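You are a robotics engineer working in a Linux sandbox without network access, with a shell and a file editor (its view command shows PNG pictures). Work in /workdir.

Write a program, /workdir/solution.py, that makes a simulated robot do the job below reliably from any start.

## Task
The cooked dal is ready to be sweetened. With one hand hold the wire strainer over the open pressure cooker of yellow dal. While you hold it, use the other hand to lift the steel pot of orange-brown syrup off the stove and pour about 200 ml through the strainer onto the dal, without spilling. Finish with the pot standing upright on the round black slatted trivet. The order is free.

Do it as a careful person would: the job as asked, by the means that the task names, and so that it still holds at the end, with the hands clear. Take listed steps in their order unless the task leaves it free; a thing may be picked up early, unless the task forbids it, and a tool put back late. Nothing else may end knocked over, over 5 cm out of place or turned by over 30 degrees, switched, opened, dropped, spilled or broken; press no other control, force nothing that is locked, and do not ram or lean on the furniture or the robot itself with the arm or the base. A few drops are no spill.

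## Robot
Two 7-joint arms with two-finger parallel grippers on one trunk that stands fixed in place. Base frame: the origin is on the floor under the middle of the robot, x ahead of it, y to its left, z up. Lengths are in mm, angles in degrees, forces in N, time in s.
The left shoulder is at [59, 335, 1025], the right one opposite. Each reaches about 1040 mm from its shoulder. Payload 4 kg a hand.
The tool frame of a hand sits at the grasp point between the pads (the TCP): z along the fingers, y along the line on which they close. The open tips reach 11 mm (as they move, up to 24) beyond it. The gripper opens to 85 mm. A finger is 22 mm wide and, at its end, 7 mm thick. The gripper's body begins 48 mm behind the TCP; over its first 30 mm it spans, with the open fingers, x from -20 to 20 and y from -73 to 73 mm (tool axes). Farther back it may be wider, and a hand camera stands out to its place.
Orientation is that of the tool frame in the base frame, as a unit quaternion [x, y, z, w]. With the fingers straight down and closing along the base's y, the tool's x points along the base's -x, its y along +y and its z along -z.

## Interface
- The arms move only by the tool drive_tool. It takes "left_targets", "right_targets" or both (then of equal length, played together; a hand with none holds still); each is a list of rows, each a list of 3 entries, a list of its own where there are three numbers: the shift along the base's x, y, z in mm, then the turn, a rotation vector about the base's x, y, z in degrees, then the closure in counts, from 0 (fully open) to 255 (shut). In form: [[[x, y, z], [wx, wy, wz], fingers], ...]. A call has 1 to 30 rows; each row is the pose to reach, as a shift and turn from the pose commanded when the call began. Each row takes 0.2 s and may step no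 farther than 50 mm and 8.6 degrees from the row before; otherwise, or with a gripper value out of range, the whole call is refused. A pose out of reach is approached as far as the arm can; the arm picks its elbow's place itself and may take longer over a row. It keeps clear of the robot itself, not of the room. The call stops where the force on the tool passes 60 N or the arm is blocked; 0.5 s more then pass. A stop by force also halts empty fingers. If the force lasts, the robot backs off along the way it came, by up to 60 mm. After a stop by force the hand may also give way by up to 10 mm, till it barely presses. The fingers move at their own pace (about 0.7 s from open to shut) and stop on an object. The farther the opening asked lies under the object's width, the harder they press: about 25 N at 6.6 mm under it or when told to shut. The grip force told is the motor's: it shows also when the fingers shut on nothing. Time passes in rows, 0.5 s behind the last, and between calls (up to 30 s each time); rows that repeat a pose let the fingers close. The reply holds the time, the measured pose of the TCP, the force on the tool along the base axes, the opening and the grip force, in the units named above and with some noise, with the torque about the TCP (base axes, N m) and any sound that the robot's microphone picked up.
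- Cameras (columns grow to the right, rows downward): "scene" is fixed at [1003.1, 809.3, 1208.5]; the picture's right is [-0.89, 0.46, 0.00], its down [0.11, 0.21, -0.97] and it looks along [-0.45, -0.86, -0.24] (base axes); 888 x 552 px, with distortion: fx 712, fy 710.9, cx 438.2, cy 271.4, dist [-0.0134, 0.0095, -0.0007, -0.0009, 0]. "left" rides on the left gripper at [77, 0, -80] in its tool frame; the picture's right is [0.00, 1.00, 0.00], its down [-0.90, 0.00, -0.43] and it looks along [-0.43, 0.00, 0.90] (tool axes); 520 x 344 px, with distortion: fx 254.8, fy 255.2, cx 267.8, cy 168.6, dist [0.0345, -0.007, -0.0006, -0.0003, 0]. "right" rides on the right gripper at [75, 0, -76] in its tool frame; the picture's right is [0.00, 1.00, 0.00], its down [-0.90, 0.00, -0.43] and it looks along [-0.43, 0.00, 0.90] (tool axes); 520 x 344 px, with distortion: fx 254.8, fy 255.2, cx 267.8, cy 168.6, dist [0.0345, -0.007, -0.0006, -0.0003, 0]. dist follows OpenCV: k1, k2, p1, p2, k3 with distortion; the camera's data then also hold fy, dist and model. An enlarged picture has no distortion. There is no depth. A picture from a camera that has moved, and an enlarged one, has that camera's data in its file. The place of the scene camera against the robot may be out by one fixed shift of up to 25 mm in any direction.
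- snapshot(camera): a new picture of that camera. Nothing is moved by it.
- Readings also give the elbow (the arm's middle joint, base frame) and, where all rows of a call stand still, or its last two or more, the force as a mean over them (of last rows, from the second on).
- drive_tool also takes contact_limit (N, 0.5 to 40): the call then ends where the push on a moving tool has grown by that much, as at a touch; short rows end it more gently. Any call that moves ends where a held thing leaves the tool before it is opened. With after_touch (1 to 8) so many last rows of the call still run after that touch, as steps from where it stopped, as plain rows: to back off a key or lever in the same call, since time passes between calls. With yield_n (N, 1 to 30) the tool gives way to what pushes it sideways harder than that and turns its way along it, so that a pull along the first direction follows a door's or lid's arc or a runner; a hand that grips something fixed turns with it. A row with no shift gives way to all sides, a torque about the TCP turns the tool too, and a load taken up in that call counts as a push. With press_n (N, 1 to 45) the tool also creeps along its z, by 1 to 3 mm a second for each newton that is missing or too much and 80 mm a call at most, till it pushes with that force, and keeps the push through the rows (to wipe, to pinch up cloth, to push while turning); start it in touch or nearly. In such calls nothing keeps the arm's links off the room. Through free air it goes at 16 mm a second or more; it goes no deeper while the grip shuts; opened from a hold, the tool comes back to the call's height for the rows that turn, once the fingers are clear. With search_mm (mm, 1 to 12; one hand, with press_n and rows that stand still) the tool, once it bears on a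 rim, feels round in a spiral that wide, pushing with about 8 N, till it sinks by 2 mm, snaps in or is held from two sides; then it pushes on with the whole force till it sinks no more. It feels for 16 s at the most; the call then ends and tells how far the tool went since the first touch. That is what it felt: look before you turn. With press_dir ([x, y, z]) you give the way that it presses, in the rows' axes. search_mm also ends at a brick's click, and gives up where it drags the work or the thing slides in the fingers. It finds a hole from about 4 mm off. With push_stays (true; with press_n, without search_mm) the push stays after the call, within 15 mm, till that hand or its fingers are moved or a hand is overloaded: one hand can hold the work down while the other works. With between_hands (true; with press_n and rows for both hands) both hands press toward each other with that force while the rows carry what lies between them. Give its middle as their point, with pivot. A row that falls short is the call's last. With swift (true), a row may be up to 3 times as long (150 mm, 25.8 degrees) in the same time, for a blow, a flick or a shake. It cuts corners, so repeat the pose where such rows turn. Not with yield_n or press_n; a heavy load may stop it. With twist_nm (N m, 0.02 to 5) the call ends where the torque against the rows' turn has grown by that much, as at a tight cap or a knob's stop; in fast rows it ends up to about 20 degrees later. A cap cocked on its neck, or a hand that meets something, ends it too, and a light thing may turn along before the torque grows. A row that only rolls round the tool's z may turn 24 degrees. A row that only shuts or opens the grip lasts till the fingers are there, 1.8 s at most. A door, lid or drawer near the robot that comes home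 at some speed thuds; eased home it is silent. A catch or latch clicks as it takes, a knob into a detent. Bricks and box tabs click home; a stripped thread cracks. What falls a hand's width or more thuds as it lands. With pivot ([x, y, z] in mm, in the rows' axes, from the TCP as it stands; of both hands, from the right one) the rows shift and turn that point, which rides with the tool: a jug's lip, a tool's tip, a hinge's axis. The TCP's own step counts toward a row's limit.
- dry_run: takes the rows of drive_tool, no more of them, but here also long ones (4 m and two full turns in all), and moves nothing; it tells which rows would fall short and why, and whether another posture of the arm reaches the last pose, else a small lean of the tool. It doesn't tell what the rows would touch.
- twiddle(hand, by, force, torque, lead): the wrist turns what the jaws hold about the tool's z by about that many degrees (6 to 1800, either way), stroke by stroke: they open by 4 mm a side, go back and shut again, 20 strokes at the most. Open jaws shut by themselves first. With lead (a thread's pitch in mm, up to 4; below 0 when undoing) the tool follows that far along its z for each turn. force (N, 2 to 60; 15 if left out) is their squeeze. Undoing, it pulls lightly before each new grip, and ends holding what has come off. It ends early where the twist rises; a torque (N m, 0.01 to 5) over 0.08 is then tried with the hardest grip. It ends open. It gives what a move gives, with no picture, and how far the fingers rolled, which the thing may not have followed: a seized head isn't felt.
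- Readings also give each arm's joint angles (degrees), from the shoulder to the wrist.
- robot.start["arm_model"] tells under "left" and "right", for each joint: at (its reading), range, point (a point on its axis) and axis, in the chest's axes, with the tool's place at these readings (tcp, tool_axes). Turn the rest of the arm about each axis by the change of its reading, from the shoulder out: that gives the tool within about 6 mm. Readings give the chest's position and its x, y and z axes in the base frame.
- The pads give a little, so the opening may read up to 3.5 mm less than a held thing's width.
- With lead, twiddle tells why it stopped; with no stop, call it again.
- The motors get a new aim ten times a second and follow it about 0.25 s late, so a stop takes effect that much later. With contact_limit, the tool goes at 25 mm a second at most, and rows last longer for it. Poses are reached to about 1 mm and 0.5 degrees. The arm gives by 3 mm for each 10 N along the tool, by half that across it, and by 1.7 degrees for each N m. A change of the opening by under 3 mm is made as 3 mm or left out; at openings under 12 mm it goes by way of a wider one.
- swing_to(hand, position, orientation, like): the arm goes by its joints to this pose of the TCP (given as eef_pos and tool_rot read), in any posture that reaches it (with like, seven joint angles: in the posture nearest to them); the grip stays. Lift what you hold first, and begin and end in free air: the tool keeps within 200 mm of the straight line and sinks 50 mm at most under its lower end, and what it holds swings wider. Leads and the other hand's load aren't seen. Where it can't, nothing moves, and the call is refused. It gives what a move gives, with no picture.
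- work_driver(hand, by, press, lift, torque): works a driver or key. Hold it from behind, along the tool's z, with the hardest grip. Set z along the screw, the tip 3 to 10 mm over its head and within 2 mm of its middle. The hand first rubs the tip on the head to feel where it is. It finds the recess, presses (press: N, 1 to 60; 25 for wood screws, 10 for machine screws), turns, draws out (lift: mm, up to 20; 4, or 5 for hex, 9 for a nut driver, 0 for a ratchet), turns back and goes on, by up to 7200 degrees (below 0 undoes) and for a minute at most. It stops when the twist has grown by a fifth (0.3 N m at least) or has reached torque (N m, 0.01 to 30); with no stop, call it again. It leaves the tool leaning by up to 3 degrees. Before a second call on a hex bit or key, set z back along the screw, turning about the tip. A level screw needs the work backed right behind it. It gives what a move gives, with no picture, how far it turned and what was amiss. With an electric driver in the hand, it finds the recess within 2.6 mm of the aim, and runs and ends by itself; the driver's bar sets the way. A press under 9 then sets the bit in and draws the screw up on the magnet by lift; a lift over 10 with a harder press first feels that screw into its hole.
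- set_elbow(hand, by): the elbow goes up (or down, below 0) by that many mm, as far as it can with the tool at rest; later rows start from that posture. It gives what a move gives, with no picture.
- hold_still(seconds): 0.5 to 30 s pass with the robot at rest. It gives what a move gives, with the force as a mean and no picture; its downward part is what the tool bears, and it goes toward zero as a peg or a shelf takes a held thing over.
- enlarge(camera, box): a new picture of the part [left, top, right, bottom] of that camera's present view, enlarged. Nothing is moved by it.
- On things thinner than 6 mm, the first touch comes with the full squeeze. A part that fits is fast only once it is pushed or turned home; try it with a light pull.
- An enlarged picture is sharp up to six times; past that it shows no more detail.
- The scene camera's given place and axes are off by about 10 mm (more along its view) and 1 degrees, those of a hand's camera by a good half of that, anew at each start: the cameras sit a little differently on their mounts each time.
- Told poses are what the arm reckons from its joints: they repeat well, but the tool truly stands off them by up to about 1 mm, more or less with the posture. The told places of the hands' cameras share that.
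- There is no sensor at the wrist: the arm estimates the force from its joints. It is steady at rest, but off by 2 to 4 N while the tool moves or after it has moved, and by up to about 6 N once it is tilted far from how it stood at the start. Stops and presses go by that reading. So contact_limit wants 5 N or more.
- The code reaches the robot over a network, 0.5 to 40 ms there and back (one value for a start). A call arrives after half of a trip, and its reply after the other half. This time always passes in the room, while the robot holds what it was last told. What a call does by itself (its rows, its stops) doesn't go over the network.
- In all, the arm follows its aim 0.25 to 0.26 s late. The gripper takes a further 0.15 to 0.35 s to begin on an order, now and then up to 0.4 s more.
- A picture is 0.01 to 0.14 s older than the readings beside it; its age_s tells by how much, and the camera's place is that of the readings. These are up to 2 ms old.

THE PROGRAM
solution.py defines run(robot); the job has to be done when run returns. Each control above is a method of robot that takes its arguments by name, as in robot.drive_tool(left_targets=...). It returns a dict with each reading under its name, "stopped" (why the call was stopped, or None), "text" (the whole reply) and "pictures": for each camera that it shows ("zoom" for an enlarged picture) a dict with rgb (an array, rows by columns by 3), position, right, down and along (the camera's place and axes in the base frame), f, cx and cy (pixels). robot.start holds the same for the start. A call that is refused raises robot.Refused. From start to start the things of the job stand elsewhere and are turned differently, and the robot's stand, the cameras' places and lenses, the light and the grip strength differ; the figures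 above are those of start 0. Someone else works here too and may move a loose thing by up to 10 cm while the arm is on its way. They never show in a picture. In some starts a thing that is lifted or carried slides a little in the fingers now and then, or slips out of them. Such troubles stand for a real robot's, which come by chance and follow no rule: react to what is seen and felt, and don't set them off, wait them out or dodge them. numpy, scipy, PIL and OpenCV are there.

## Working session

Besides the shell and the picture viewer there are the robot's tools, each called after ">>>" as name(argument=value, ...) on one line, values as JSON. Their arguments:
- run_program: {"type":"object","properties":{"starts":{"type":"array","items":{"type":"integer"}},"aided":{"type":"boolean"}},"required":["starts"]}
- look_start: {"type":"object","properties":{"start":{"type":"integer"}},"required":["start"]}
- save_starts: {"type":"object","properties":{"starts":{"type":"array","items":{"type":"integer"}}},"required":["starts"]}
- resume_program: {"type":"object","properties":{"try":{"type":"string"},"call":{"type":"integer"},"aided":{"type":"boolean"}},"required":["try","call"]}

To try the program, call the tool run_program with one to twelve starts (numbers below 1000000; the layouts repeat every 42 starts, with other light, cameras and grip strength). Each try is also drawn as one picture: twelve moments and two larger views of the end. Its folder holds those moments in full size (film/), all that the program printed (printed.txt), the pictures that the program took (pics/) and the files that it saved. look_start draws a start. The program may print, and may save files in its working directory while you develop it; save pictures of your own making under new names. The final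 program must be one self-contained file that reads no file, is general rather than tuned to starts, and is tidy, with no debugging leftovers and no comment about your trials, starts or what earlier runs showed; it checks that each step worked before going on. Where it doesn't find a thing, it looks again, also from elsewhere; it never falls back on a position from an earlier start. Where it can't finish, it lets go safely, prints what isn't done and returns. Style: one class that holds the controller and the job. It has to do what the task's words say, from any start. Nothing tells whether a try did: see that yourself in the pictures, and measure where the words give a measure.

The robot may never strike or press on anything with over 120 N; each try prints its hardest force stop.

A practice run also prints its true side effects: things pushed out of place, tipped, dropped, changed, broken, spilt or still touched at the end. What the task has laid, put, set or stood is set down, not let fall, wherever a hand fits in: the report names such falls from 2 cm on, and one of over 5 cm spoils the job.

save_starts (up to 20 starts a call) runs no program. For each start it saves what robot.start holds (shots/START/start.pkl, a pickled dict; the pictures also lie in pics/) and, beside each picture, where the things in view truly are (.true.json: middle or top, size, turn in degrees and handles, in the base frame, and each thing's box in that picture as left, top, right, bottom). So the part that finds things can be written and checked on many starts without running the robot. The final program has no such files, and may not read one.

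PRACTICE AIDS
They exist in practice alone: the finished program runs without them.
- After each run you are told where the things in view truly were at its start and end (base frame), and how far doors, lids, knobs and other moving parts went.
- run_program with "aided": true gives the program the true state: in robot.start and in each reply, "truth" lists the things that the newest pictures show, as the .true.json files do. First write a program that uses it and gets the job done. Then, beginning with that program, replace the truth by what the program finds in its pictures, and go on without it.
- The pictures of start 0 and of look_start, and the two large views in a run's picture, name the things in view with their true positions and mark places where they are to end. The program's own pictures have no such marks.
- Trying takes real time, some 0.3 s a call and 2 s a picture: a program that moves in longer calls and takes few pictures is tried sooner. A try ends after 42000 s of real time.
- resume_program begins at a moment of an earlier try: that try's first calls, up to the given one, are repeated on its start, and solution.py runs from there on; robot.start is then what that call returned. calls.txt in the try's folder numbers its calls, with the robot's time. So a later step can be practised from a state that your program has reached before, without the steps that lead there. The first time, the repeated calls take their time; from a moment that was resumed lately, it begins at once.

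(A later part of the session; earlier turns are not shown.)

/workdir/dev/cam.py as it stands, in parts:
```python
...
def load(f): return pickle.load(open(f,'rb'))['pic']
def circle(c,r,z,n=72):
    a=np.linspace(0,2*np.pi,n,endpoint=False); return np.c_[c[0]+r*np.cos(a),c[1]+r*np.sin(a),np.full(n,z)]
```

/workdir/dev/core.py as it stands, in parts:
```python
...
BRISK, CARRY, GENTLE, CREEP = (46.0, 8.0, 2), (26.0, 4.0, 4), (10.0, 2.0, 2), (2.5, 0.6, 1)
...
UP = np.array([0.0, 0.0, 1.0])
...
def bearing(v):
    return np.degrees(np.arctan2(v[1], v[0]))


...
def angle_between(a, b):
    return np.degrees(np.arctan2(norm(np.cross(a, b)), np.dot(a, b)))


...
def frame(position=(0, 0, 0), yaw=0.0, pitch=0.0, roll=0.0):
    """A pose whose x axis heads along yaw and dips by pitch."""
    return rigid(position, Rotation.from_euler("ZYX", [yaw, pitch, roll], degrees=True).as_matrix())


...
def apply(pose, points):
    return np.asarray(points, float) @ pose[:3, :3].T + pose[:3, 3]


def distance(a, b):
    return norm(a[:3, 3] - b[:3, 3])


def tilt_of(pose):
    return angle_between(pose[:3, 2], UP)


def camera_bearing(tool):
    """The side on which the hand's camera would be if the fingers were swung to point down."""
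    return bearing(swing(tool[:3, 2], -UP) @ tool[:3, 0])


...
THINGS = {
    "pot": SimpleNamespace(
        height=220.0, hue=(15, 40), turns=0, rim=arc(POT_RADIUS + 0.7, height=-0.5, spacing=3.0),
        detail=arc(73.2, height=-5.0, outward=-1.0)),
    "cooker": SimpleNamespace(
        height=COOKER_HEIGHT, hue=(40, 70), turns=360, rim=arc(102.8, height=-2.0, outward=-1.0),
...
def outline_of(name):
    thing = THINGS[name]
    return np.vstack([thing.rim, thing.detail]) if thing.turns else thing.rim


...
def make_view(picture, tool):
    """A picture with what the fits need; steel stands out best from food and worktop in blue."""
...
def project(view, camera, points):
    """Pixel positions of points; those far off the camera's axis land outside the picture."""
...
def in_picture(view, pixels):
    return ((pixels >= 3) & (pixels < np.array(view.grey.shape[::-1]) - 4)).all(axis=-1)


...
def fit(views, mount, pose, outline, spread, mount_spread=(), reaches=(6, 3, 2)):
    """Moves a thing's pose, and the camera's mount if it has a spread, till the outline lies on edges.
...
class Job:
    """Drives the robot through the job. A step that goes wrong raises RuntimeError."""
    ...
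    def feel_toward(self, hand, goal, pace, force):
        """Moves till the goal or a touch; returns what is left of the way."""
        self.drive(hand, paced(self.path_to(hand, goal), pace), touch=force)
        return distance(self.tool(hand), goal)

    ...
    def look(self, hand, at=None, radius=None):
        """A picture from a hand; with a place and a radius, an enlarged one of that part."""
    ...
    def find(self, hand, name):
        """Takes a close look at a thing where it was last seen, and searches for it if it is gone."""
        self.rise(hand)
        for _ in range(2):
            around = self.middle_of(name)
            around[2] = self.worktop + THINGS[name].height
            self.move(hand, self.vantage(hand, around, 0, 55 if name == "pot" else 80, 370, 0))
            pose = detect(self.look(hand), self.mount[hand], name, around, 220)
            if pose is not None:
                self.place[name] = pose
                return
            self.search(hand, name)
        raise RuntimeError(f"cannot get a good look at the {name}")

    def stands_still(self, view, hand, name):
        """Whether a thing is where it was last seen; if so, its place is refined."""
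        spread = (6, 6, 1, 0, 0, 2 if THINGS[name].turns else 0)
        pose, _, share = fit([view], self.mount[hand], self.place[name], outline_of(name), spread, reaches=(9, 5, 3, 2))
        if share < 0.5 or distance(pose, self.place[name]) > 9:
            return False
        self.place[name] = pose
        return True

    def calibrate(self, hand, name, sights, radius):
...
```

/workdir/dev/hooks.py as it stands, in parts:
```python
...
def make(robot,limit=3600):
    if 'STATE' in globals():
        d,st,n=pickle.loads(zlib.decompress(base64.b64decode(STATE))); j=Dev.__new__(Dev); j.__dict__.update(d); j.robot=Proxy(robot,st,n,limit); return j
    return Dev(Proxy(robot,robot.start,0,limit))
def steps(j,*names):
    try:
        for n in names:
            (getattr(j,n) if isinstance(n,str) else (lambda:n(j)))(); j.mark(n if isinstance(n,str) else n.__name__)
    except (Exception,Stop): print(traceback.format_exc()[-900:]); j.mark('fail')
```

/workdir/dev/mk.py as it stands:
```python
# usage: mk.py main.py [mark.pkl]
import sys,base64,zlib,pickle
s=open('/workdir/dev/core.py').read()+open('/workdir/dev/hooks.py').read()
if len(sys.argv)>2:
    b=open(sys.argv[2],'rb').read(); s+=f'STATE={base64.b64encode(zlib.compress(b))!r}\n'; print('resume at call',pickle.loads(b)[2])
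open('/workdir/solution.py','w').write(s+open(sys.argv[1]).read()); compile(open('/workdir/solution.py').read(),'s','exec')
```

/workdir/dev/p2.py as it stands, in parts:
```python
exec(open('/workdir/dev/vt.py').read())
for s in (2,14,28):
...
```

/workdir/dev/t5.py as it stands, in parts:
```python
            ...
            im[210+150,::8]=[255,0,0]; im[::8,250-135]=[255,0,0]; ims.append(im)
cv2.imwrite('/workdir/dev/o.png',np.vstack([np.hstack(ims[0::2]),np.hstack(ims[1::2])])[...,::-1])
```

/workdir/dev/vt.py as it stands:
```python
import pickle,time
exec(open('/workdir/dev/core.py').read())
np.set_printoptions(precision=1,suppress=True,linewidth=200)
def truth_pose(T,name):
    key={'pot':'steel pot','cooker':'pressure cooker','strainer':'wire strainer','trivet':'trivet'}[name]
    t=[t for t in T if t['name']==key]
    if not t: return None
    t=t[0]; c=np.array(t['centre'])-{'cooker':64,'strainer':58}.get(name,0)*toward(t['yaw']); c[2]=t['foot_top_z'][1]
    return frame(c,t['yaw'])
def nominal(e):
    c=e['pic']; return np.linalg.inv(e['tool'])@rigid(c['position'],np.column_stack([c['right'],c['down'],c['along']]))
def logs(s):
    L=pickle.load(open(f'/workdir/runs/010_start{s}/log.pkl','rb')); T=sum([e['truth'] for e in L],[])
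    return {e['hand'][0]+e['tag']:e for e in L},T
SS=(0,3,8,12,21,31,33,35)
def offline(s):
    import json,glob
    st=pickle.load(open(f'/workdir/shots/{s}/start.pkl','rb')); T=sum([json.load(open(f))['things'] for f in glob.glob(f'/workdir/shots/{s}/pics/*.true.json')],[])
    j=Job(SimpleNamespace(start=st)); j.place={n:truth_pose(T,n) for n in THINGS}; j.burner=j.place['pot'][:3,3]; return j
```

>>> run_program(starts=[0,2,33,34], aided=true)

```text
start 0: the program ran to its end; ended at 58 s after 36 calls; force stops 0; side effects: strainer is still touched; picture: runs/011_start0/film.png
truly, at the start (base frame, mm): wire strainer middle [507.0, 272.0, 824.0], turned -95.0 degrees; steel pot middle [919.0, 50.0, 982.0], turned -90.0 degrees; pressure cooker middle [585.0, -170.0, 858.0], turned 97.0 degrees; trivet middle [695.0, 188.0, 808.0], turned -85.0 degrees
truly, at the end (base frame, mm): wire strainer middle [505.0, 272.0, 845.0], turned -94.0 degrees; steel pot middle [919.0, 50.0, 982.0], turned -90.0 degrees; pressure cooker middle [585.0, -170.0, 858.0], turned 97.0 degrees; trivet middle [695.0, 188.0, 808.0], turned -85.0 degrees; pot tongs middle [864.0, 317.0, 805.0], turned -82.0 degrees; tongs arm middle [883.0, 305.0, 807.0], turned to 9.0 degrees (shut 0.0, open 32.0)
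truly, parts that move: left burner knob turns from 0 (shut) to 170 (open) degrees: 0 at the start, 0 to 0 on the way, 0 at the end; rear burner knob turns from 0 (shut) to 170 (open) degrees: 0 at the start, 0 to 0 on the way, 0 at the end; right burner knob turns from 0 (shut) to 170 (open) degrees: 0 at the start, 0 to 0 on the way, 0 at the end; tongs arm turns from 0 (shut) to 32 (open) degrees: 9 at the start, 9 to 9 on the way, 9 at the end
[13 t22 r61] cal [ -2.    5.7 -19. ] [-0.5 -0.1  0.2] | pot err [-1.9 -0.8  1.5] yaw 0 tilt 0.0/0
   syrup 482
[15 t26 r70] find | cook err [-1.   0.3  1.6] yaw 0 tilt 0.0/0
[26 t45 r119] cal [  0.8   1.8 -10.3] [-0.4  0.4  0. ] | stra err [-1.5  1.  -1.2] yaw 1 tilt 0.1/0
[26 t45 r119] MARK survey
[30 t51 r133] still True share 0.93 | stra err [-2.4  2.1 -1. ] yaw 1 tilt 0.1/0
[33 t55 r142] still True share 0.85 | stra err [-2.2  3.4 -0.6] yaw 1 tilt 0.1/0
[36 t58 r150] seat moved [ 0.2 -0.1 -0.2] [-0.1  0.3 -0.3] w 14.0 | stra err [-0.3  1.1 -0.2] yaw -0 tilt 0.4/0
[36 t58 r150] MARK take_strainer

start 2: the program ran to its end; ended at 60 s after 36 calls; force stops 0; side effects: strainer is still touched; picture: runs/011_start2/film.png
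truly, at the start (base frame, mm): wire strainer middle [460.0, 82.0, 824.0], turned -90.0 degrees; steel pot middle [869.0, 0.0, 982.0], turned -90.0 degrees; pressure cooker middle [550.0, -214.0, 858.0], turned -90.0 degrees; trivet middle [636.0, 253.0, 808.0], turned -14.0 degrees
truly, at the end (base frame, mm): wire strainer middle [460.0, 82.0, 844.0], turned -90.0 degrees; steel pot middle [869.0, 0.0, 982.0], turned -90.0 degrees; pressure cooker middle [550.0, -214.0, 858.0], turned -90.0 degrees; trivet middle [636.0, 253.0, 808.0], turned -14.0 degrees; left burner knob middle [720.0, -60.0, 855.0], turned to 0.0 degrees (shut 0.0, open 170.0); rear burner knob middle [720.0, -225.0, 855.0], turned to 0.0 degrees (shut 0.0, open 170.0); pot tongs middle [814.0, 267.0, 805.0], turned -82.0 degrees; burner head middle [869.0, 0.0, 918.0], turned -90.0 degrees; pan support middle [871.0, -3.0, 924.0], turned -90.0 degrees; tongs arm middle [833.0, 255.0, 807.0], turned to 9.0 degrees (shut 0.0, open 32.0)
truly, parts that move: rear burner knob turns from 0 (shut) to 170 (open) degrees: 0 at the start, 0 to 0 on the way, 0 at the end; right burner knob turns from 0 (shut) to 170 (open) degrees: 0 at the start, 0 to 0 on the way, 0 at the end; left burner knob turns from 0 (shut) to 170 (open) degrees: 0 at the start, 0 to 0 on the way, 0 at the end; tongs arm turns from 0 (shut) to 32 (open) degrees: 9 at the start, 9 to 9 on the way, 9 at the end
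[13 t25 r61] cal [ 0.1 -2.3 -6.8] [ 0.1 -0.2  0.1] | pot err [-0.2  0.2  0.5] yaw 0 tilt 0.0/0
   syrup 485
[15 t28 r70] find | cook err [ 0.7 -0.6  0. ] yaw -0 tilt 0.0/0
[26 t47 r120] cal [-2.6 -2.5 12. ] [ 0.2  0.  -0.1] | stra err [-0.   1.5 -0.4] yaw 0 tilt 0.1/0
[26 t47 r120] MARK survey
[30 t53 r133] still True share 0.91 | stra err [-0.4  2.  -0. ] yaw 0 tilt 0.1/0
[33 t57 r141] still True share 0.94 | stra err [-0.5  2.3 -0. ] yaw 0 tilt 0.1/0
[36 t60 r150] seat moved [ 0.9 -0.1 -0.3] [-0.   0.5 -0.3] w 13.6 | stra err [ 0.3  1.6 -0. ] yaw -0 tilt 0.7/0
[36 t60 r150] MARK take_strainer

start 33: the program ran to its end; ended at 97 s after 55 calls; force stops 0; side effects: strainer was pushed out of place; strainer is still touched; picture: runs/011_start33/film.png
truly, at the start (base frame, mm): wire strainer middle [505.0, 114.0, 824.0], turned 169.0 degrees; steel pot middle [869.0, -50.0, 982.0], turned -90.0 degrees; pressure cooker middle [601.0, -264.0, 858.0], turned -91.0 degrees; trivet middle [560.0, 305.0, 808.0], turned 161.0 degrees
truly, at the end (base frame, mm): wire strainer middle [498.0, 59.0, 834.0], turned 176.0 degrees; steel pot middle [869.0, -50.0, 982.0], turned -90.0 degrees; pressure cooker middle [601.0, -264.0, 858.0], turned -91.0 degrees; trivet middle [560.0, 305.0, 808.0], turned 161.0 degrees; left burner knob middle [720.0, -110.0, 855.0], turned to 0.0 degrees (shut 0.0, open 170.0); pot tongs middle [814.0, 217.0, 805.0], turned -82.0 degrees; right burner knob middle [720.0, -440.0, 855.0], turned to 0.0 degrees (shut 0.0, open 170.0); tongs arm middle [833.0, 205.0, 807.0], turned to 9.0 degrees (shut 0.0, open 32.0); rear burner knob middle [720.0, -275.0, 855.0], turned to 0.0 degrees (shut 0.0, open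 170.0); burner head middle [869.0, -50.0, 918.0], turned -90.0 degrees; pan support middle [871.0, -53.0, 924.0], turned -90.0 degrees
truly, parts that move: rear burner knob turns from 0 (shut) to 170 (open) degrees: 0 at the start, 0 to 0 on the way, 0 at the end; left burner knob turns from 0 (shut) to 170 (open) degrees: 0 at the start, 0 to 0 on the way, 0 at the end; tongs arm turns from 0 (shut) to 32 (open) degrees: 9 at the start, 9 to 9 on the way, 9 at the end; right burner knob turns from 0 (shut) to 170 (open) degrees: 0 at the start, 0 to 0 on the way, 0 at the end
[13 t23 r60] cal [-2.6 -1.6  0.5] [ 0.2 -0.3 -0.1] | pot err [-0.1  0.1  0.9] yaw 0 tilt 0.0/0
   syrup 498
[15 t27 r70] find | cook err [-0.9  0.5  0.4] yaw -0 tilt 0.0/0
[26 t46 r123] cal [-3.7 -3.1 14.7] [ 0.4  0.  -0. ] | stra err [-0.8 -0.2  0. ] yaw 0 tilt 0.2/0
[26 t46 r123] MARK survey
[29 t51 r135] still True share 0.96 | stra err [-2.5  2.3 -0.1] yaw -0 tilt 0.2/0
[32 t55 r146] still False share 0.27 | stra err [ -1.2  54.3 -26.1] yaw -5 tilt 0.2/15
[34 t56 r149] still False share 0.29 | stra err [ -1.4  50.3 -26.1] yaw -7 tilt 0.2/15
[39 t66 r175] find | stra err [ -8.    4.  -20.7] yaw 1 tilt 15.4/15
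[42 t74 r198] still False share 0.46 | stra err [ -5.7   9.1 -25.7] yaw 4 tilt 15.4/17
[46 t82 r216] find | stra err [ -7.2  -1.9 -30.2] yaw 0 tilt 14.2/16
[49 t90 r238] still True share 0.73 | stra err [ -7.2   0.7 -27.6] yaw -1 tilt 14.2/16
[52 t93 r251] still True share 0.60 | stra err [ -7.6   2.9 -31.2] yaw -0 tilt 14.2/17
[55 t97 r262] seat moved [ 0.2 -0.4  0.3] [-0.2 -0.  -0.7] w 13.4 | stra err [ -8.    0.5 -24.5] yaw -1 tilt 14.0/15
[55 t97 r262] MARK take_strainer

start 34: the program ran to its end; ended at 61 s after 36 calls; force stops 0; side effects: strainer is still touched; picture: runs/011_start34/film.png
truly, at the start (base frame, mm): wire strainer middle [484.0, 20.0, 824.0], turned 135.0 degrees; steel pot middle [869.0, 0.0, 982.0], turned -90.0 degrees; pressure cooker middle [560.0, -377.0, 858.0], turned -86.0 degrees; trivet middle [635.0, 302.0, 808.0], turned -155.0 degrees
truly, at the end (base frame, mm): wire strainer middle [484.0, 20.0, 844.0], turned 134.0 degrees; steel pot middle [869.0, 0.0, 982.0], turned -90.0 degrees; pressure cooker middle [560.0, -377.0, 858.0], turned -86.0 degrees; trivet middle [635.0, 302.0, 808.0], turned -155.0 degrees; left burner knob middle [720.0, -60.0, 855.0], turned to 0.0 degrees (shut 0.0, open 170.0); rear burner knob middle [720.0, -225.0, 855.0], turned to 0.0 degrees (shut 0.0, open 170.0); burner head middle [869.0, 0.0, 918.0], turned -90.0 degrees; pan support middle [871.0, -3.0, 924.0], turned -90.0 degrees; tongs arm middle [833.0, 255.0, 807.0], turned to 9.0 degrees (shut 0.0, open 32.0)
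truly, parts that move: rear burner knob turns from 0 (shut) to 170 (open) degrees: 0 at the start, 0 to 0 on the way, 0 at the end; right burner knob turns from 0 (shut) to 170 (open) degrees: 0 at the start, 0 to 0 on the way, 0 at the end; left burner knob turns from 0 (shut) to 170 (open) degrees: 0 at the start, 0 to 0 on the way, 0 at the end; tongs arm turns from 0 (shut) to 32 (open) degrees: 9 at the start, 9 to 9 on the way, 9 at the end
[13 t23 r60] cal [-1.4 -0.5 10.5] [-0.3 -0.2  0.2] | pot err [-0.5 -1.5  1.4] yaw 0 tilt 0.1/0
   syrup 495
[15 t27 r71] find | cook err [-0.2 -3.7  1.7] yaw 0 tilt 0.0/0
[26 t46 r122] cal [ -1.5  -0.2 -12.3] [-0.  -0.1 -0.1] | stra err [ 0.  -0.7 -1.3] yaw -1 tilt 0.0/0
[26 t46 r122] MARK survey
[30 t54 r139] still True share 0.93 | stra err [ 0.7 -1.7 -1.2] yaw -1 tilt 0.0/0
[33 t58 r146] still True share 0.85 | stra err [ 1.7 -2.4 -1. ] yaw -1 tilt 0.0/0
[36 t61 r156] seat moved [ 0.2 -0.1 -0.5] [-0.1 -0.3 -0.3] w 13.7 | stra err [ 0.9 -0.4 -2. ] yaw -0 tilt 0.5/0
[36 t61 r156] MARK take_strainer
```

```bash
cd /workdir; sed -n '26,56p' runs/011_start33/trace.txt | cut -c1-230; echo; sed -n '26,36p' runs/011_start34/trace.txt | cut -c1-230
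cat > dev/show.py <<'E'
exec(open('/workdir/dev/vt.py').read())
import sys,glob
ims=[]
for pat in sys.argv[1:]:
  for f in sorted(glob.glob('/workdir/runs/'+pat)):
    e=pickle.load(open(f,'rb')); v=make_view(e['pic'],e['tool']); im=v.rgb.copy(); cam=e['tool']@e['mount']
    for n,p in e['place'].items():
        if n in e['held']:
            if Job.HAND_OF[n]!=e['hand']: continue
            p=e['tool']@e['held'][n]
        uv=project(v,cam,apply(p,outline_of(n)[::2,:3]))
        for u in uv[in_picture(v,uv)]: im[int(round(u[1])),int(round(u[0]))]=(255,0,0)
    im=cv2.resize(im,(520,344)); cv2.putText(im,f.split('/')[-2][4:]+' '+f.split('/')[-1][:-4],(4,16),0,.5,(0,255,0),1); ims.append(im)
while len(ims)%3: ims.append(ims[0]*0)
cv2.imwrite('/workdir/dev/o.png',np.vstack([np.hstack(ims[i:i+3]) for i in range(0,len(ims),3)])[...,::-1])
E
python3 dev/show.py '011_start33/v029*' '011_start33/v03[24]*' '011_start33/v04[29]*' '011_start33/v055*' '011_start2/v03*'
```

```text
26 enlar l survey>calibrate>calibrate>look>look n0 t0.0 real1.7 p[0] q[0] wNone gNone F[0] 
27 drive l take_strainer>take>reach_for>move>drive n11 t48.9 real5.6 p[ 452.8  123.4 1039.4] q[-27  37 -98 107  61  73 106] w55.0 g0.1 F[-0.6  1.   0.5] 
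28 drive l take_strainer>take>reach_for>move>drive n8 t51.0 real5.2 p[453.8 123.6 917.6] q[-18  44 -83 120  78  62  88] w55.0 g0.0 F[-0.1  0.8  1. ] 
29 snaps l take_strainer>take>reach_for>look>look n0 t0.0 real1.6 p[0] q[0] wNone gNone F[0] 
30 drive l take_strainer>take>reach_for>move>drive n4 t52.5 real3.1 p[462.2 124.3 896. ] q[-17  46 -80 122  82  60  86] w55.0 g0.1 F[-0.8  0.6 -0.6] 
31 drive l take_strainer>take>reach_for>feel_toward>drive n6 t54.9 real5.7 p[479.8 120.9 854.2] q[-14  52 -74 122  90  59  82] w55.0 g0.1 F[-1.4  0.9  1.1] 
32 snaps l take_strainer>take>reach_for>look>look n0 t0.0 real2.3 p[0] q[0] wNone gNone F[0] 
33 drive l take_strainer>take>reach_for>feel_toward>drive n2 t55.8 real1.5 p[481.1 121.  854.8] q[-14  52 -74 121  90  60  82] w55.0 g0.1 F[-1.   0.7  0.7] 
34 snaps l take_strainer>take>reach_for>look>look n0 t0.0 real1.7 p[0] q[0] wNone gNone F[0] 
35 drive l take_strainer>take>reach_for>move>drive n8 t58.0 real4.4 p[453.  122.9 918.2] q[-18  43 -83 121  78  62  89] w55.0 g0.1 F[ 0.1  0.5 -0.4] 
36 drive l take_strainer>take>rise>move>drive n5 t59.5 real3.2 p[ 453.2  122.7 1090. ] q[ -29   34 -102  100   57   79  112] w55.0 g0.1 F[-0.8  1.2  0.3] 
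37 drive l _run_code>steps>take_strainer>take>set_fingers n1 t60.8 real3.1 p[ 452.7  122.6 1090. ] q[ -29   34 -102  100   57   79  112] w85.1 g0.1 F[-0.2  0.8  0.6] 
38 drive l take>find>find>move>drive n23 t65.9 real10.0 p[ 457.4  135.3 1132.7] q[-17  13 -55  83  14  75 -12] w85.1 g0.0 F[-0.7  1.1  0.5] 
39 snaps l take>find>find>look>look n0 t0.0 real3.6 p[0] q[0] wNone gNone F[0] 
40 drive l take_strainer>take>reach_for>move>drive n22 t71.5 real11.1 p[ 427.8   64.1 1039.9] q[ -7  26 -86 116  73  70  74] w55.0 g0.1 F[-0.5  1.1 -0.5] 
41 drive l take_strainer>take>reach_for>move>drive n9 t73.8 real7.4 p[427.1  65.5 891.3] q[ 11  42 -66 129  96  70  45] w55.0 g0.0 F[-1.2  0.1  1.1] 
42 snaps l take_strainer>take>reach_for>look>look n0 t0.0 real4.8 p[0] q[0] wNone gNone F[0] 
43 drive l take_strainer>take>rise>move>drive n6 t75.6 real3.8 p[ 427.    66.1 1090.1] q[-14  23 -92 109  66  73  84] w55.0 g0.1 F[-0.6  0.3 -0.7] 
44 drive l _run_code>steps>take_strainer>take>set_fingers n1 t76.7 real2.0 p[ 427.1   66.  1090. ] q[-14  23 -92 109  66  73  84] w85.1 g0.0 F[-0.9  0.  -0.2] 
45 drive l take>find>find>move>drive n22 t81.6 real10.7 p[ 438.5   92.8 1129.6] q[-15  11 -57  86  12  70 -10] w85.1 g0.1 F[0.4 0.8 0.4] 
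46 snaps l take>find>find>look>look n0 t0.0 real1.5 p[0] q[0] wNone gNone F[0] 
47 drive l take_strainer>take>reach_for>move>drive n22 t87.2 real12.9 p[ 426.5   61.1 1039.9] q[ -9  25 -86 116  71  66  80] w55.0 g0.0 F[-1.6  1.3 -0.2] 
48 drive l take_strainer>take>reach_for>move>drive n9 t89.5 real7.4 p[426.8  60.9 888.1] q[ 11  42 -65 130  98  67  48] w55.0 g0.0 F[-0.8 -0.3 -0.5] 
49 snaps l take_strainer>take>reach_for>look>look n0 t0.0 real1.7 p[0] q[0] wNone gNone F[0] 
50 drive l take_strainer>take>reach_for>move>drive n4 t90.8 real3.4 p[445.1  64.9 872.3] q[  6  44 -64 125  94  63  56] w55.0 g0.1 F[-0.5  0.9  0.8] 
51 drive l take_strainer>take>reach_for>feel_toward>drive n6 t93.2 real5.7 p[469.4  61.8 833.7] q[  7  50 -60 124 102  63  53] w55.0 g0.0 F[-1.3  0.   1.5] 
52 snaps l take_strainer>take>reach_for>look>look n0 t0.0 real3.4 p[0] q[0] wNone gNone F[0] 
53 drive l _run_code>steps>take_strainer>take>set_fingers n4 t95.4 real5.4 p[469.4  61.8 833.7] q[  7  50 -60 124 102  63  53] w13.4 g37.9 F[-1.3  0.5  1.6] 
54 drive l _run_code>steps>take_strainer>move>drive n4 t96.7 real3.7 p[469.4  61.5 854.3] q[  6  47 -62 123  98  62  56] w13.4 g37.7 F[-0.7  0.  -0.6] 
55 snaps l take_strainer>check_seat>check_seat>look>look n0 t0.0 real1.8 p[0] q[0] wNone gNone F[0] 

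26 enlar l survey>calibrate>calibrate>look>look n0 t0.0 real1.6 p[0] q[0] wNone gNone F[0] 
27 drive l take>reach_for>rise>move>drive n2 t48.7 real4.5 p[ 488.5   78.8 1088.5] q[-16  53 -98  71  46  95  73] w55.1 g0.0 F[-0.8 -0.1 -1.1] 
28 drive l take_strainer>take>reach_for>move>drive n13 t51.8 real6.6 p[ 448.2   56.4 1039.5] q[ -18   60 -115  104   73   87  130] w55.1 g0.0 F[0.7 0.2 2. ] 
29 drive l take_strainer>take>reach_for>move>drive n8 t54.0 real3.3 p[448.   56.7 916.3] q[ -17   69 -104  117   87   79  121] w55.1 g0.0 F[-0.6  0.7  2.8] 
30 snaps l take_strainer>take>reach_for>look>look n0 t0.0 real2.2 p[0] q[0] wNone gNone F[0] 
31 drive l take_strainer>take>reach_for>move>drive n4 t55.3 real2.6 p[456.   48.4 893.8] q[ -15   71 -100  117   90   77  120] w55.1 g0.1 F[-1.4  0.8  2.1] 
32 drive l take_strainer>take>reach_for>feel_toward>drive n6 t57.7 real2.9 p[469.6  35.6 853.1] q[-13  76 -96 116  96  76 119] w55.1 g0.1 F[0.2 1.3 2.1] 
33 snaps l take_strainer>take>reach_for>look>look n0 t0.0 real1.7 p[0] q[0] wNone gNone F[0] 
34 drive l _run_code>steps>take_strainer>take>set_fingers n4 t59.9 real3.5 p[469.5  35.4 853.3] q[-13  76 -96 116  96  76 119] w13.7 g19.8 F[0.3 1.7 2. ] 
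35 drive l _run_code>steps>take_strainer>move>drive n4 t61.2 real4.4 p[469.1  35.4 873.1] q[-13  74 -97 115  93  76 121] w13.7 g19.7 F[-0.9  0.4 -0.3] 
36 snaps l take_strainer>check_seat>check_seat>look>look n0 t0.0 real1.9 p[0] q[0] wNone gNone F[0] 
```

View /workdir/dev/o.png

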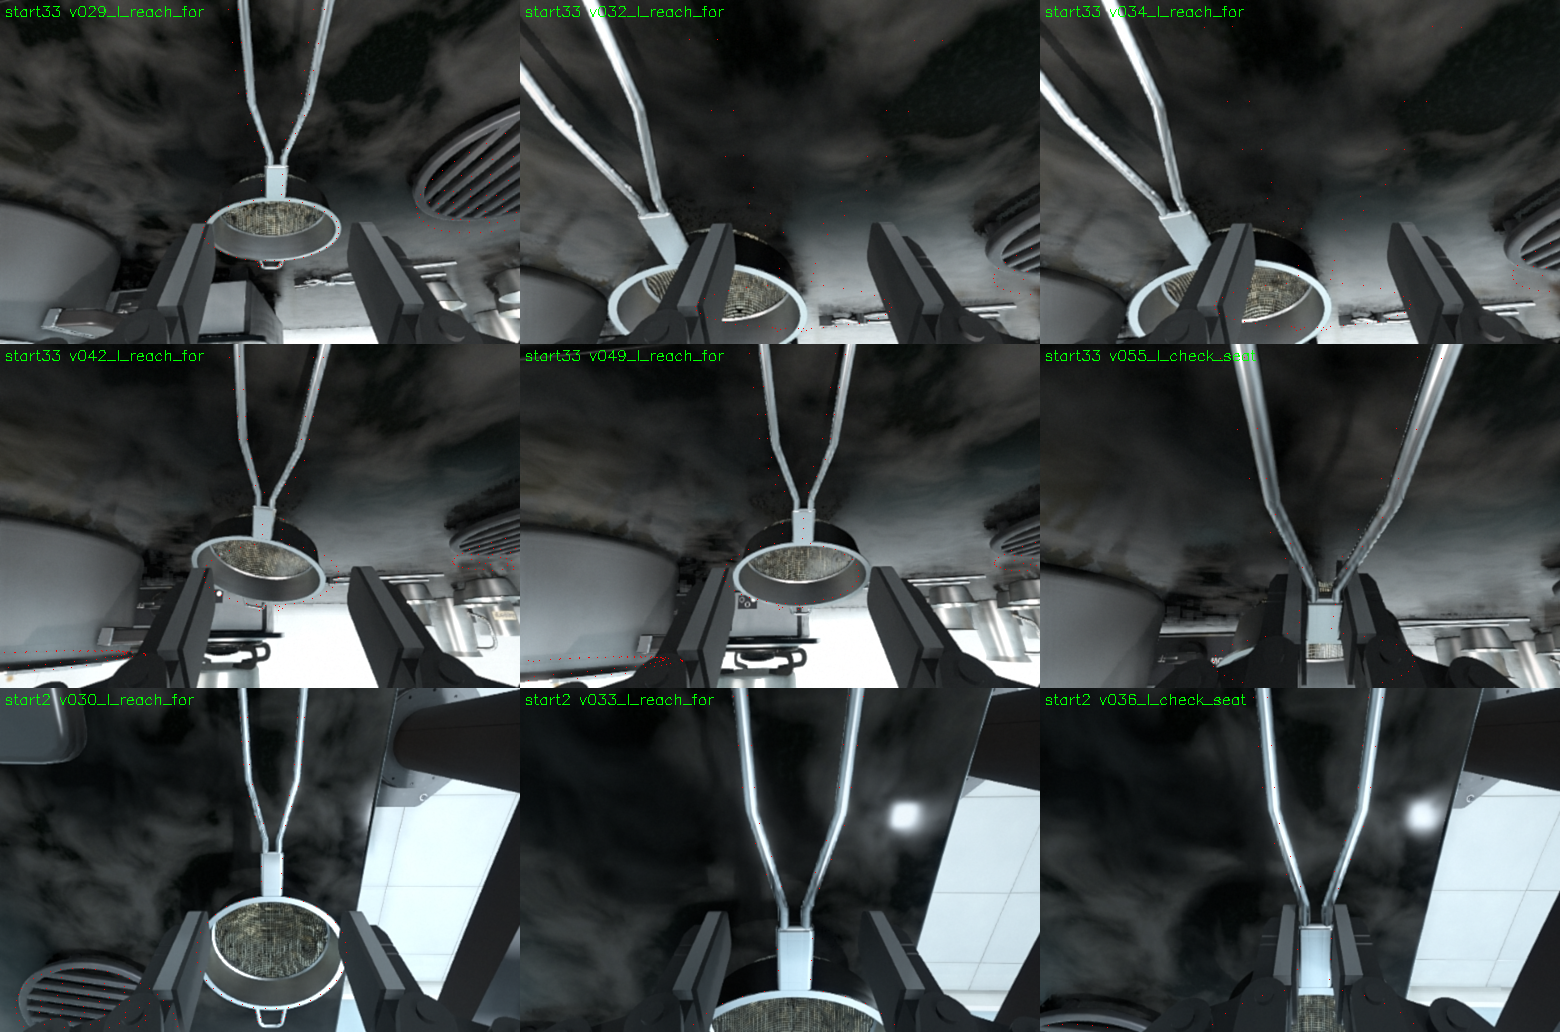

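```bash
cd /workdir
python3 - <<'E'
s=open('dev/core.py').read()
s=s.replace('''        spread = (6, 6, 1, 0, 0, 2 if THINGS[name].turns else 0)
        pose, _, share = fit([view], self.mount[hand], self.place[name], outline_of(name), spread, reaches=(9, 5, 3, 2))
        if share < 0.5 or distance(pose, self.place[name]) > 9:
            return False
        self.place[name] = pose
        return True
''','''        rocking = 5 if tilt_of(self.place[name]) > 5 else 0
        spread = (6, 6, 1, rocking, 0, 2 if THINGS[name].turns else 0)
        pose, _, share = fit([view], self.mount[hand], self.place[name], outline_of(name), spread, reaches=(9, 5, 3, 2))
        if share < 0.5 or distance(pose, self.place[name]) > 9:
            return False
        self.place[name] = without_roll(pose)
        return True
''')
s=s.replace('''def camera_bearing(''','''def without_roll(pose):
    return frame(pose[:3, 3], bearing(pose[:3, 0]), angle_between(pose[:3, 0], UP) - 90)


def camera_bearing(''',1)
s=s.replace('''        for _ in range(2):
            if self.feel_toward(hand, goal, GENTLE, 9) < 2.5 and self.stands_still(self.look(hand), hand, name):
                return True
''','''        arrived = any(self.feel_toward(hand, goal, GENTLE, 9) < 3 for _ in range(2))
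        if arrived and self.stands_still(self.look(hand), hand, name):
            return True
''')
open('dev/core.py','w').write(s)
s=open('dev/show.py').read()
s=s.replace("im[int(round(u[1])),int(round(u[0]))]=(255,0,0)","cv2.circle(im,(int(round(u[0])),int(round(u[1]))),1,(255,0,0),-1)")
open('dev/show.py','w').write(s)
E
cat > dev/r2.py <<'E'
def run(robot):
    j=make(robot,1500); steps(j,'survey','take_strainer','take_pot','line_up'); print(j.plan.ring,j.plan.handle,j.plan.heading)
E
python3 dev/mk.py dev/r2.py
```

```text
(no output)
```

>>> run_program(starts=[0,2,20,34], aided=true)

```text
start 0: the program crashed; ended at 58 s after 35 calls; force stops 0; side effects: strainer was pushed out of place; picture: runs/012_start0/film.png
truly, at the start (base frame, mm): wire strainer middle [507.0, 272.0, 824.0], turned -95.0 degrees; steel pot middle [919.0, 50.0, 982.0], turned -90.0 degrees; pressure cooker middle [585.0, -170.0, 858.0], turned 97.0 degrees; trivet middle [695.0, 188.0, 808.0], turned -85.0 degrees
truly, at the end (base frame, mm): wire strainer middle [504.0, 263.0, 814.0], turned -94.0 degrees; steel pot middle [919.0, 50.0, 982.0], turned -90.0 degrees; pressure cooker middle [585.0, -170.0, 858.0], turned 97.0 degrees; trivet middle [695.0, 188.0, 808.0], turned -85.0 degrees; pot tongs middle [864.0, 317.0, 805.0], turned -82.0 degrees; tongs arm middle [883.0, 305.0, 807.0], turned to 9.0 degrees (shut 0.0, open 32.0)
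truly, parts that move: left burner knob turns from 0 (shut) to 170 (open) degrees: 0 at the start, 0 to 0 on the way, 0 at the end; rear burner knob turns from 0 (shut) to 170 (open) degrees: 0 at the start, 0 to 0 on the way, 0 at the end; right burner knob turns from 0 (shut) to 170 (open) degrees: 0 at the start, 0 to 0 on the way, 0 at the end; tongs arm turns from 0 (shut) to 32 (open) degrees: 9 at the start, 9 to 9 on the way, 9 at the end
[13 t23 r53] cal [ -1.4   5.  -18.7] [-0.6 -0.2  0.1] | pot err [-1.3 -0.6  1.3] yaw 0 tilt 0.1/0
   syrup 482
[15 t26 r62] find | cook err [-0.7  0.8  0.9] yaw 0 tilt 0.0/0
[26 t45 r112] cal [  1.3   2.  -10.3] [-0.4  0.3  0. ] | stra err [-1.5  1.1 -1. ] yaw 1 tilt 0.1/0
[26 t45 r112] MARK survey
[30 t51 r127] still True share 0.93 | stra err [-2.1  2.  -0.8] yaw 1 tilt 0.1/0
[33 t55 r136] still True share 0.84 | stra err [-2.4  3.4 -0.5] yaw 1 tilt 0.1/0
Traceback (most recent call last):
  File "solution.py", line 965, in steps
    (getattr(j,n) if isinstance(n,str) else (lambda:n(j)))(); j.mark(n if isinstance(n,str) else n.__name__)
    ~~~~~~~~~~~~~~~~~~~~~~~~~~~~~~~~~~~~~~~~~~~~~~~~~~~~~~^^
  File "solution.py", line 824, in take_strainer
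    self.move("left", shifted(self.tool("left"), 20 * UP), GENTLE)
    ~~~~~~~~~^^^^^^^^^^^^^^^^^^^^^^^^^^^^^^^^^^^^^^^^^^^^^^^^^^^^^
  File "solution.py", line 522, in move
    self.drive(hand, paced(self.path_to(hand, goal), pace))
    ~~~~~~~~~~^^^^^^^^^^^^^^^^^^^^^^^^^^^^^^^^^^^^^^^^^^^^^
  File "solution.py", line 512, in drive
    self.check_loads()
    ~~~~~~~~~~~~~~~~^^
  File "solution.py", line 549, in check_loads
    raise RuntimeError(f"the {name} slipped out of the fingers")
RuntimeError: the strainer slipped out of the fingers

[35 t58 r142] MARK fail
Traceback (most recent call last):
  File "solution.py", line 968, in run
    j=make(robot,1500); steps(j,'survey','take_strainer','take_pot','line_up'); print(j.plan.ring,j.plan.handle,j.plan.heading)
                                                                                      ^^^^^^^^^^^
AttributeError: 'NoneType' object has no attribute 'ring'

start 2: the program crashed; ended at 67 s after 41 calls; force stops 0; side effects: none; picture: runs/012_start2/film.png
truly, at the start (base frame, mm): wire strainer middle [460.0, 82.0, 824.0], turned -90.0 degrees; steel pot middle [869.0, 0.0, 982.0], turned -90.0 degrees; pressure cooker middle [550.0, -214.0, 858.0], turned -90.0 degrees; trivet middle [636.0, 253.0, 808.0], turned -14.0 degrees
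truly, at the end (base frame, mm): wire strainer middle [587.0, 82.0, 814.0], turned -81.0 degrees; steel pot middle [869.0, 0.0, 982.0], turned -90.0 degrees; pressure cooker middle [550.0, -214.0, 858.0], turned -90.0 degrees; trivet middle [636.0, 253.0, 808.0], turned -14.0 degrees; left burner knob middle [720.0, -60.0, 855.0], turned to 0.0 degrees (shut 0.0, open 170.0); burner head middle [869.0, 0.0, 918.0], turned -90.0 degrees; pan support middle [871.0, -3.0, 924.0], turned -90.0 degrees; right burner knob middle [720.0, -390.0, 855.0], turned to 0.0 degrees (shut 0.0, open 170.0); rear burner knob middle [720.0, -225.0, 855.0], turned to 0.0 degrees (shut 0.0, open 170.0); pot tongs middle [814.0, 267.0, 805.0], turned -82.0 degrees; tongs arm middle [833.0, 255.0, 807.0], turned to 9.0 degrees (shut 0.0, open 32.0)
truly, parts that move: rear burner knob turns from 0 (shut) to 170 (open) degrees: 0 at the start, 0 to 0 on the way, 0 at the end; right burner knob turns from 0 (shut) to 170 (open) degrees: 0 at the start, 0 to 0 on the way, 0 at the end; left burner knob turns from 0 (shut) to 170 (open) degrees: 0 at the start, 0 to 0 on the way, 0 at the end; tongs arm turns from 0 (shut) to 32 (open) degrees: 9 at the start, 9 to 9 on the way, 9 at the end
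[13 t23 r54] cal [-0.  -2.2 -7.5] [ 0.2 -0.2  0.2] | pot err [-0.4  0.2  1. ] yaw 0 tilt 0.0/0
   syrup 485
[15 t27 r63] find | cook err [ 0.5 -0.5  0.3] yaw -0 tilt 0.0/0
[26 t45 r110] cal [-2.8 -2.5 11.8] [0.3 0.  0.1] | stra err [ 0.2  1.3 -0.2] yaw -0 tilt 0.1/0
[26 t45 r110] MARK survey
[30 t51 r124] still True share 0.91 | stra err [0.2 1.7 0.1] yaw -0 tilt 0.1/0
[33 t54 r136] still False share 0.10 | stra err [-115.7    2.6  -25.9] yaw -10 tilt 0.1/15
[38 t62 r153] find | stra err [  2.6  -6.  -20.3] yaw -0 tilt 13.7/14
str) else (lambda:n(j)))(); j.mark(n if isinstance(n,str) else n.__name__)
    ~~~~~~~~~~~~~~~~~~~~~~~~~~~~~~~~~~~~~~~~~~~~~~~~~~~~~~^^
  File "solution.py", line 823, in take_strainer
    self.take("strainer", self.grip_for_strainer, 70)
    ~~~~~~~~~^^^^^^^^^^^^^^^^^^^^^^^^^^^^^^^^^^^^^^^^
  File "solution.py", line 806, in take
    if self.reach_for(name, grip_for, stand_off):
       ~~~~~~~~~~~~~~^^^^^^^^^^^^^^^^^^^^^^^^^^^
  File "solution.py", line 791, in reach_for
    self.move(hand, self.within_reach(hand, shifted(ready, max(self.worktop + 240 - ready[2, 3], 0) * UP), near, 715.0))
    ~~~~~~~~~^^^^^^^^^^^^^^^^^^^^^^^^^^^^^^^^^^^^^^^^^^^^^^^^^^^^^^^^^^^^^^^^^^^^^^^^^^^^^^^^^^^^^^^^^^^^^^^^^^^^^^^^^^^
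  File "solution.py", line 525, in move
    raise RuntimeError(f"the {hand} arm cannot get to {np.round(goal[:3, 3])}")
RuntimeError: the left arm cannot get to [ 525.   79. 1040.]

[41 t68 r165] MARK fail
Traceback (most recent call last):
  File "solution.py", line 968, in run
    j=make(robot,1500); steps(j,'survey','take_strainer','take_pot','line_up'); print(j.plan.ring,j.plan.handle,j.plan.heading)
                                                                                      ^^^^^^^^^^^
AttributeError: 'NoneType' object has no attribute 'ring'

start 20: the program ran to its end; ended at 97 s after 52 calls; force stops 0; side effects: strainer was pushed out of place; syrup pot is still touched; strainer is still touched; picture: runs/012_start20/film.png
truly, at the start (base frame, mm): wire strainer middle [431.0, 247.0, 824.0], turned 86.0 degrees; steel pot middle [869.0, -50.0, 982.0], turned -90.0 degrees; pressure cooker middle [534.0, -442.0, 858.0], turned -122.0 degrees; trivet middle [535.0, -62.0, 808.0], turned -69.0 degrees; rear burner knob middle [720.0, -275.0, 855.0], turned to 0.0 degrees (shut 0.0, open 170.0); left burner knob middle [720.0, -110.0, 855.0], turned to 0.0 degrees (shut 0.0, open 170.0)
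truly, at the end (base frame, mm): wire strainer middle [542.0, -308.0, 918.0], turned 100.0 degrees; steel pot middle [590.0, -581.0, 1012.0], turned -51.0 degrees; pressure cooker middle [534.0, -442.0, 858.0], turned -122.0 degrees; trivet middle [535.0, -62.0, 808.0], turned -69.0 degrees; rear burner knob middle [720.0, -275.0, 855.0], turned to 0.0 degrees (shut 0.0, open 170.0); right burner knob middle [720.0, -440.0, 855.0], turned to 0.0 degrees (shut 0.0, open 170.0); left burner knob middle [720.0, -110.0, 855.0], turned to 0.0 degrees (shut 0.0, open 170.0); small frying pan middle [725.0, -843.0, 835.0], turned -86.0 degrees; burner head middle [869.0, -500.0, 918.0], turned -90.0 degrees; pan support middle [869.0, -500.0, 924.0], turned -90.0 degrees; sponge middle [860.0, -685.0, 816.0]; burner head middle [869.0, -50.0, 918.0], turned -90.0 degrees; pan support middle [870.0, -53.0, 924.0], turned -90.0 degrees; burner head middle [975.0, -275.0, 918.0], turned -90.0 degrees; pan support middle [975.0, -276.0, 924.0], turned -90.0 degrees
truly, parts that move: rear burner knob turns from 0 (shut) to 170 (open) degrees: 0 at the start, 0 to 0 on the way, 0 at the end; left burner knob turns from 0 (shut) to 170 (open) degrees: 0 at the start, 0 to 0 on the way, 0 at the end; tongs arm turns from 0 (shut) to 32 (open) degrees: 9 at the start, 9 to 9 on the way, 9 at the end; right burner knob turns from 0 (shut) to 170 (open) degrees: 0 at the start, 0 to 0 on the way, 0 at the end
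[13 t23 r56] cal [-1.4 -0.8 -3.6] [-0.1  0.4  0.4] | pot err [ 1.6 -1.2  0.3] yaw 0 tilt 0.1/0
   syrup 488
[15 t26 r65] find | cook err [ 1.  -1.2 -0.5] yaw -0 tilt 0.0/0
[26 t46 r114] cal [-1.3  1.3 -1.9] [-0.2 -0.1  0.2] | stra err [ 0.6  0.8 -0.3] yaw 1 tilt 0.6/0
[26 t46 r114] MARK survey
[30 t56 r137] still True share 0.92 | stra err [ 0.2  0.2 -0.3] yaw 0 tilt 0.1/0
[33 t59 r148] still True share 0.75 | stra err [ 0.1 -2.   0. ] yaw 0 tilt 0.1/0
[36 t63 r159] seat moved [-0.1  0.  -0. ] [ 0.  -0.3  0. ] w 13.6 | stra err [ 0.6  0.1 -0. ] yaw 1 tilt 0.2/0
[36 t63 r159] MARK take_strainer
[41 t75 r198] still True share 0.81 | pot err [ 1.5 -1.3  0.1] yaw 0 tilt 0.0/0
[44 t79 r207] still True share 0.92 | pot err [ 1.4 -0.9  0.3] yaw 0 tilt 0.0/0
[47 t84 r231] seat moved [0.6 1.  1.4] [ 0.4 -1.1 -0. ] w 15.2 | pot err [ 1.7 -0.8 -2.2] yaw 0 tilt 0.9/1
[47 t84 r231] MARK take_pot
[51 t95 r277] seat moved [ 0.2  0.  -0.2] [-0.   0.1  0. ] w 13.6 | stra err [ 0.3  0.3 -1. ] yaw 0 tilt 0.1/0
[51 t95 r277] still True share 0.60 | cook err [0.5 1.6 0.1] yaw 0 tilt 0.0/0
[52 t97 r284] MARK line_up
[ 551.8 -364.3  942.5] 100 100

start 34: the program ran to its end; ended at 87 s after 48 calls; force stops 0; side effects: strainer was pushed out of place; picture: runs/012_start34/film.png
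truly, at the start (base frame, mm): wire strainer middle [484.0, 20.0, 824.0], turned 135.0 degrees; steel pot middle [869.0, 0.0, 982.0], turned -90.0 degrees; pressure cooker middle [560.0, -377.0, 858.0], turned -86.0 degrees; trivet middle [635.0, 302.0, 808.0], turned -155.0 degrees
truly, at the end (base frame, mm): wire strainer middle [433.0, 2.0, 807.0], turned 158.0 degrees; steel pot middle [869.0, 0.0, 982.0], turned -90.0 degrees; pressure cooker middle [560.0, -377.0, 858.0], turned -86.0 degrees; trivet middle [635.0, 302.0, 808.0], turned -155.0 degrees; left burner knob middle [720.0, -60.0, 855.0], turned to 0.0 degrees (shut 0.0, open 170.0); rear burner knob middle [720.0, -225.0, 855.0], turned to 0.0 degrees (shut 0.0, open 170.0); burner head middle [869.0, 0.0, 918.0], turned -90.0 degrees; pan support middle [871.0, -3.0, 924.0], turned -90.0 degrees
truly, parts that move: rear burner knob turns from 0 (shut) to 170 (open) degrees: 0 at the start, 0 to 0 on the way, 0 at the end; right burner knob turns from 0 (shut) to 170 (open) degrees: 0 at the start, 0 to 0 on the way, 0 at the end; left burner knob turns from 0 (shut) to 170 (open) degrees: 0 at the start, 0 to 0 on the way, 0 at the end; tongs arm turns from 0 (shut) to 32 (open) degrees: 9 at the start, 9 to 9 on the way, 9 at the end; right vessel cupboard door turns from 0 (shut) to 108 (open) degrees: 0 at the start, 0 to 0 on the way, 0 at the end
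[13 t24 r57] cal [-1.4 -0.8 10.8] [-0.3 -0.2  0.2] | pot err [-0.4 -1.   1.4] yaw 0 tilt 0.1/0
   syrup 495
[15 t28 r68] find | cook err [-0.4 -2.7  1. ] yaw 0 tilt 0.0/0
[26 t46 r112] cal [ -1.5  -0.3 -11.6] [-0.  -0.1  0. ] | stra err [-0.4 -0.8 -2.4] yaw -1 tilt 0.1/0
[26 t46 r112] MARK survey
[30 t54 r128] still True share 0.94 | stra err [ 2.  -3.  -1.9] yaw -1 tilt 0.1/0
[33 t58 r138] still False share 0.23 | stra err [-20.4  55.5 -23.9] yaw -3 tilt 0.1/14
[38 t69 r165] find | stra err [ -6.5   5.  -22.1] yaw -0 tilt 14.4/14
[41 t77 r186] still True share 0.91 | stra err [ -4.1   2.8 -20.9] yaw -0 tilt 14.4/14
[44 t81 r199] still True share 0.83 | stra err [ -1.8   2.  -20. ] yaw -0 tilt 14.4/14
[47 t85 r207] seat moved [  3.4  -0.1 -12.6] [ -0.1 -12.2  -0.2] w 14.1 | stra err [-0.9  1.6  5.8] yaw 0 tilt 2.3/0
[47 t85 r207] MARK take_strainer
5), tool, self.plan.staging @ grip)
    ~~~~~~~~~~~~~^^^^^^^^^^^^^^^^^^^^^^^^^^^^^^^^^^^^^^^^^^^^^^^^^^^^^^^^
  File "solution.py", line 721, in make_way
    self.lift_to("left", goal[2, 3])
    ~~~~~~~~~~~~^^^^^^^^^^^^^^^^^^^^
  File "solution.py", line 728, in lift_to
    self.move(hand, self.within_reach(hand, shifted(tool, (height - tool[2, 3]) * UP), near, 715.0), CARRY)
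    ~~~~~~~~~^^^^^^^^^^^^^^^^^^^^^^^^^^^^^^^^^^^^^^^^^^^^^^^^^^^^^^^^^^^^^^^^^^^^^^^^^^^^^^^^^^^^^^^^^^^^^^
  File "solution.py", line 522, in move
    self.drive(hand, paced(self.path_to(hand, goal), pace))
    ~~~~~~~~~~^^^^^^^^^^^^^^^^^^^^^^^^^^^^^^^^^^^^^^^^^^^^^
  File "solution.py", line 512, in drive
    self.check_loads()
    ~~~~~~~~~~~~~~~~^^
  File "solution.py", line 549, in check_loads
    raise RuntimeError(f"the {name} slipped out of the fingers")
RuntimeError: the strainer slipped out of the fingers

[48 t87 r213] MARK fail
[ 555.1 -315.9  944. ] 100 100
```

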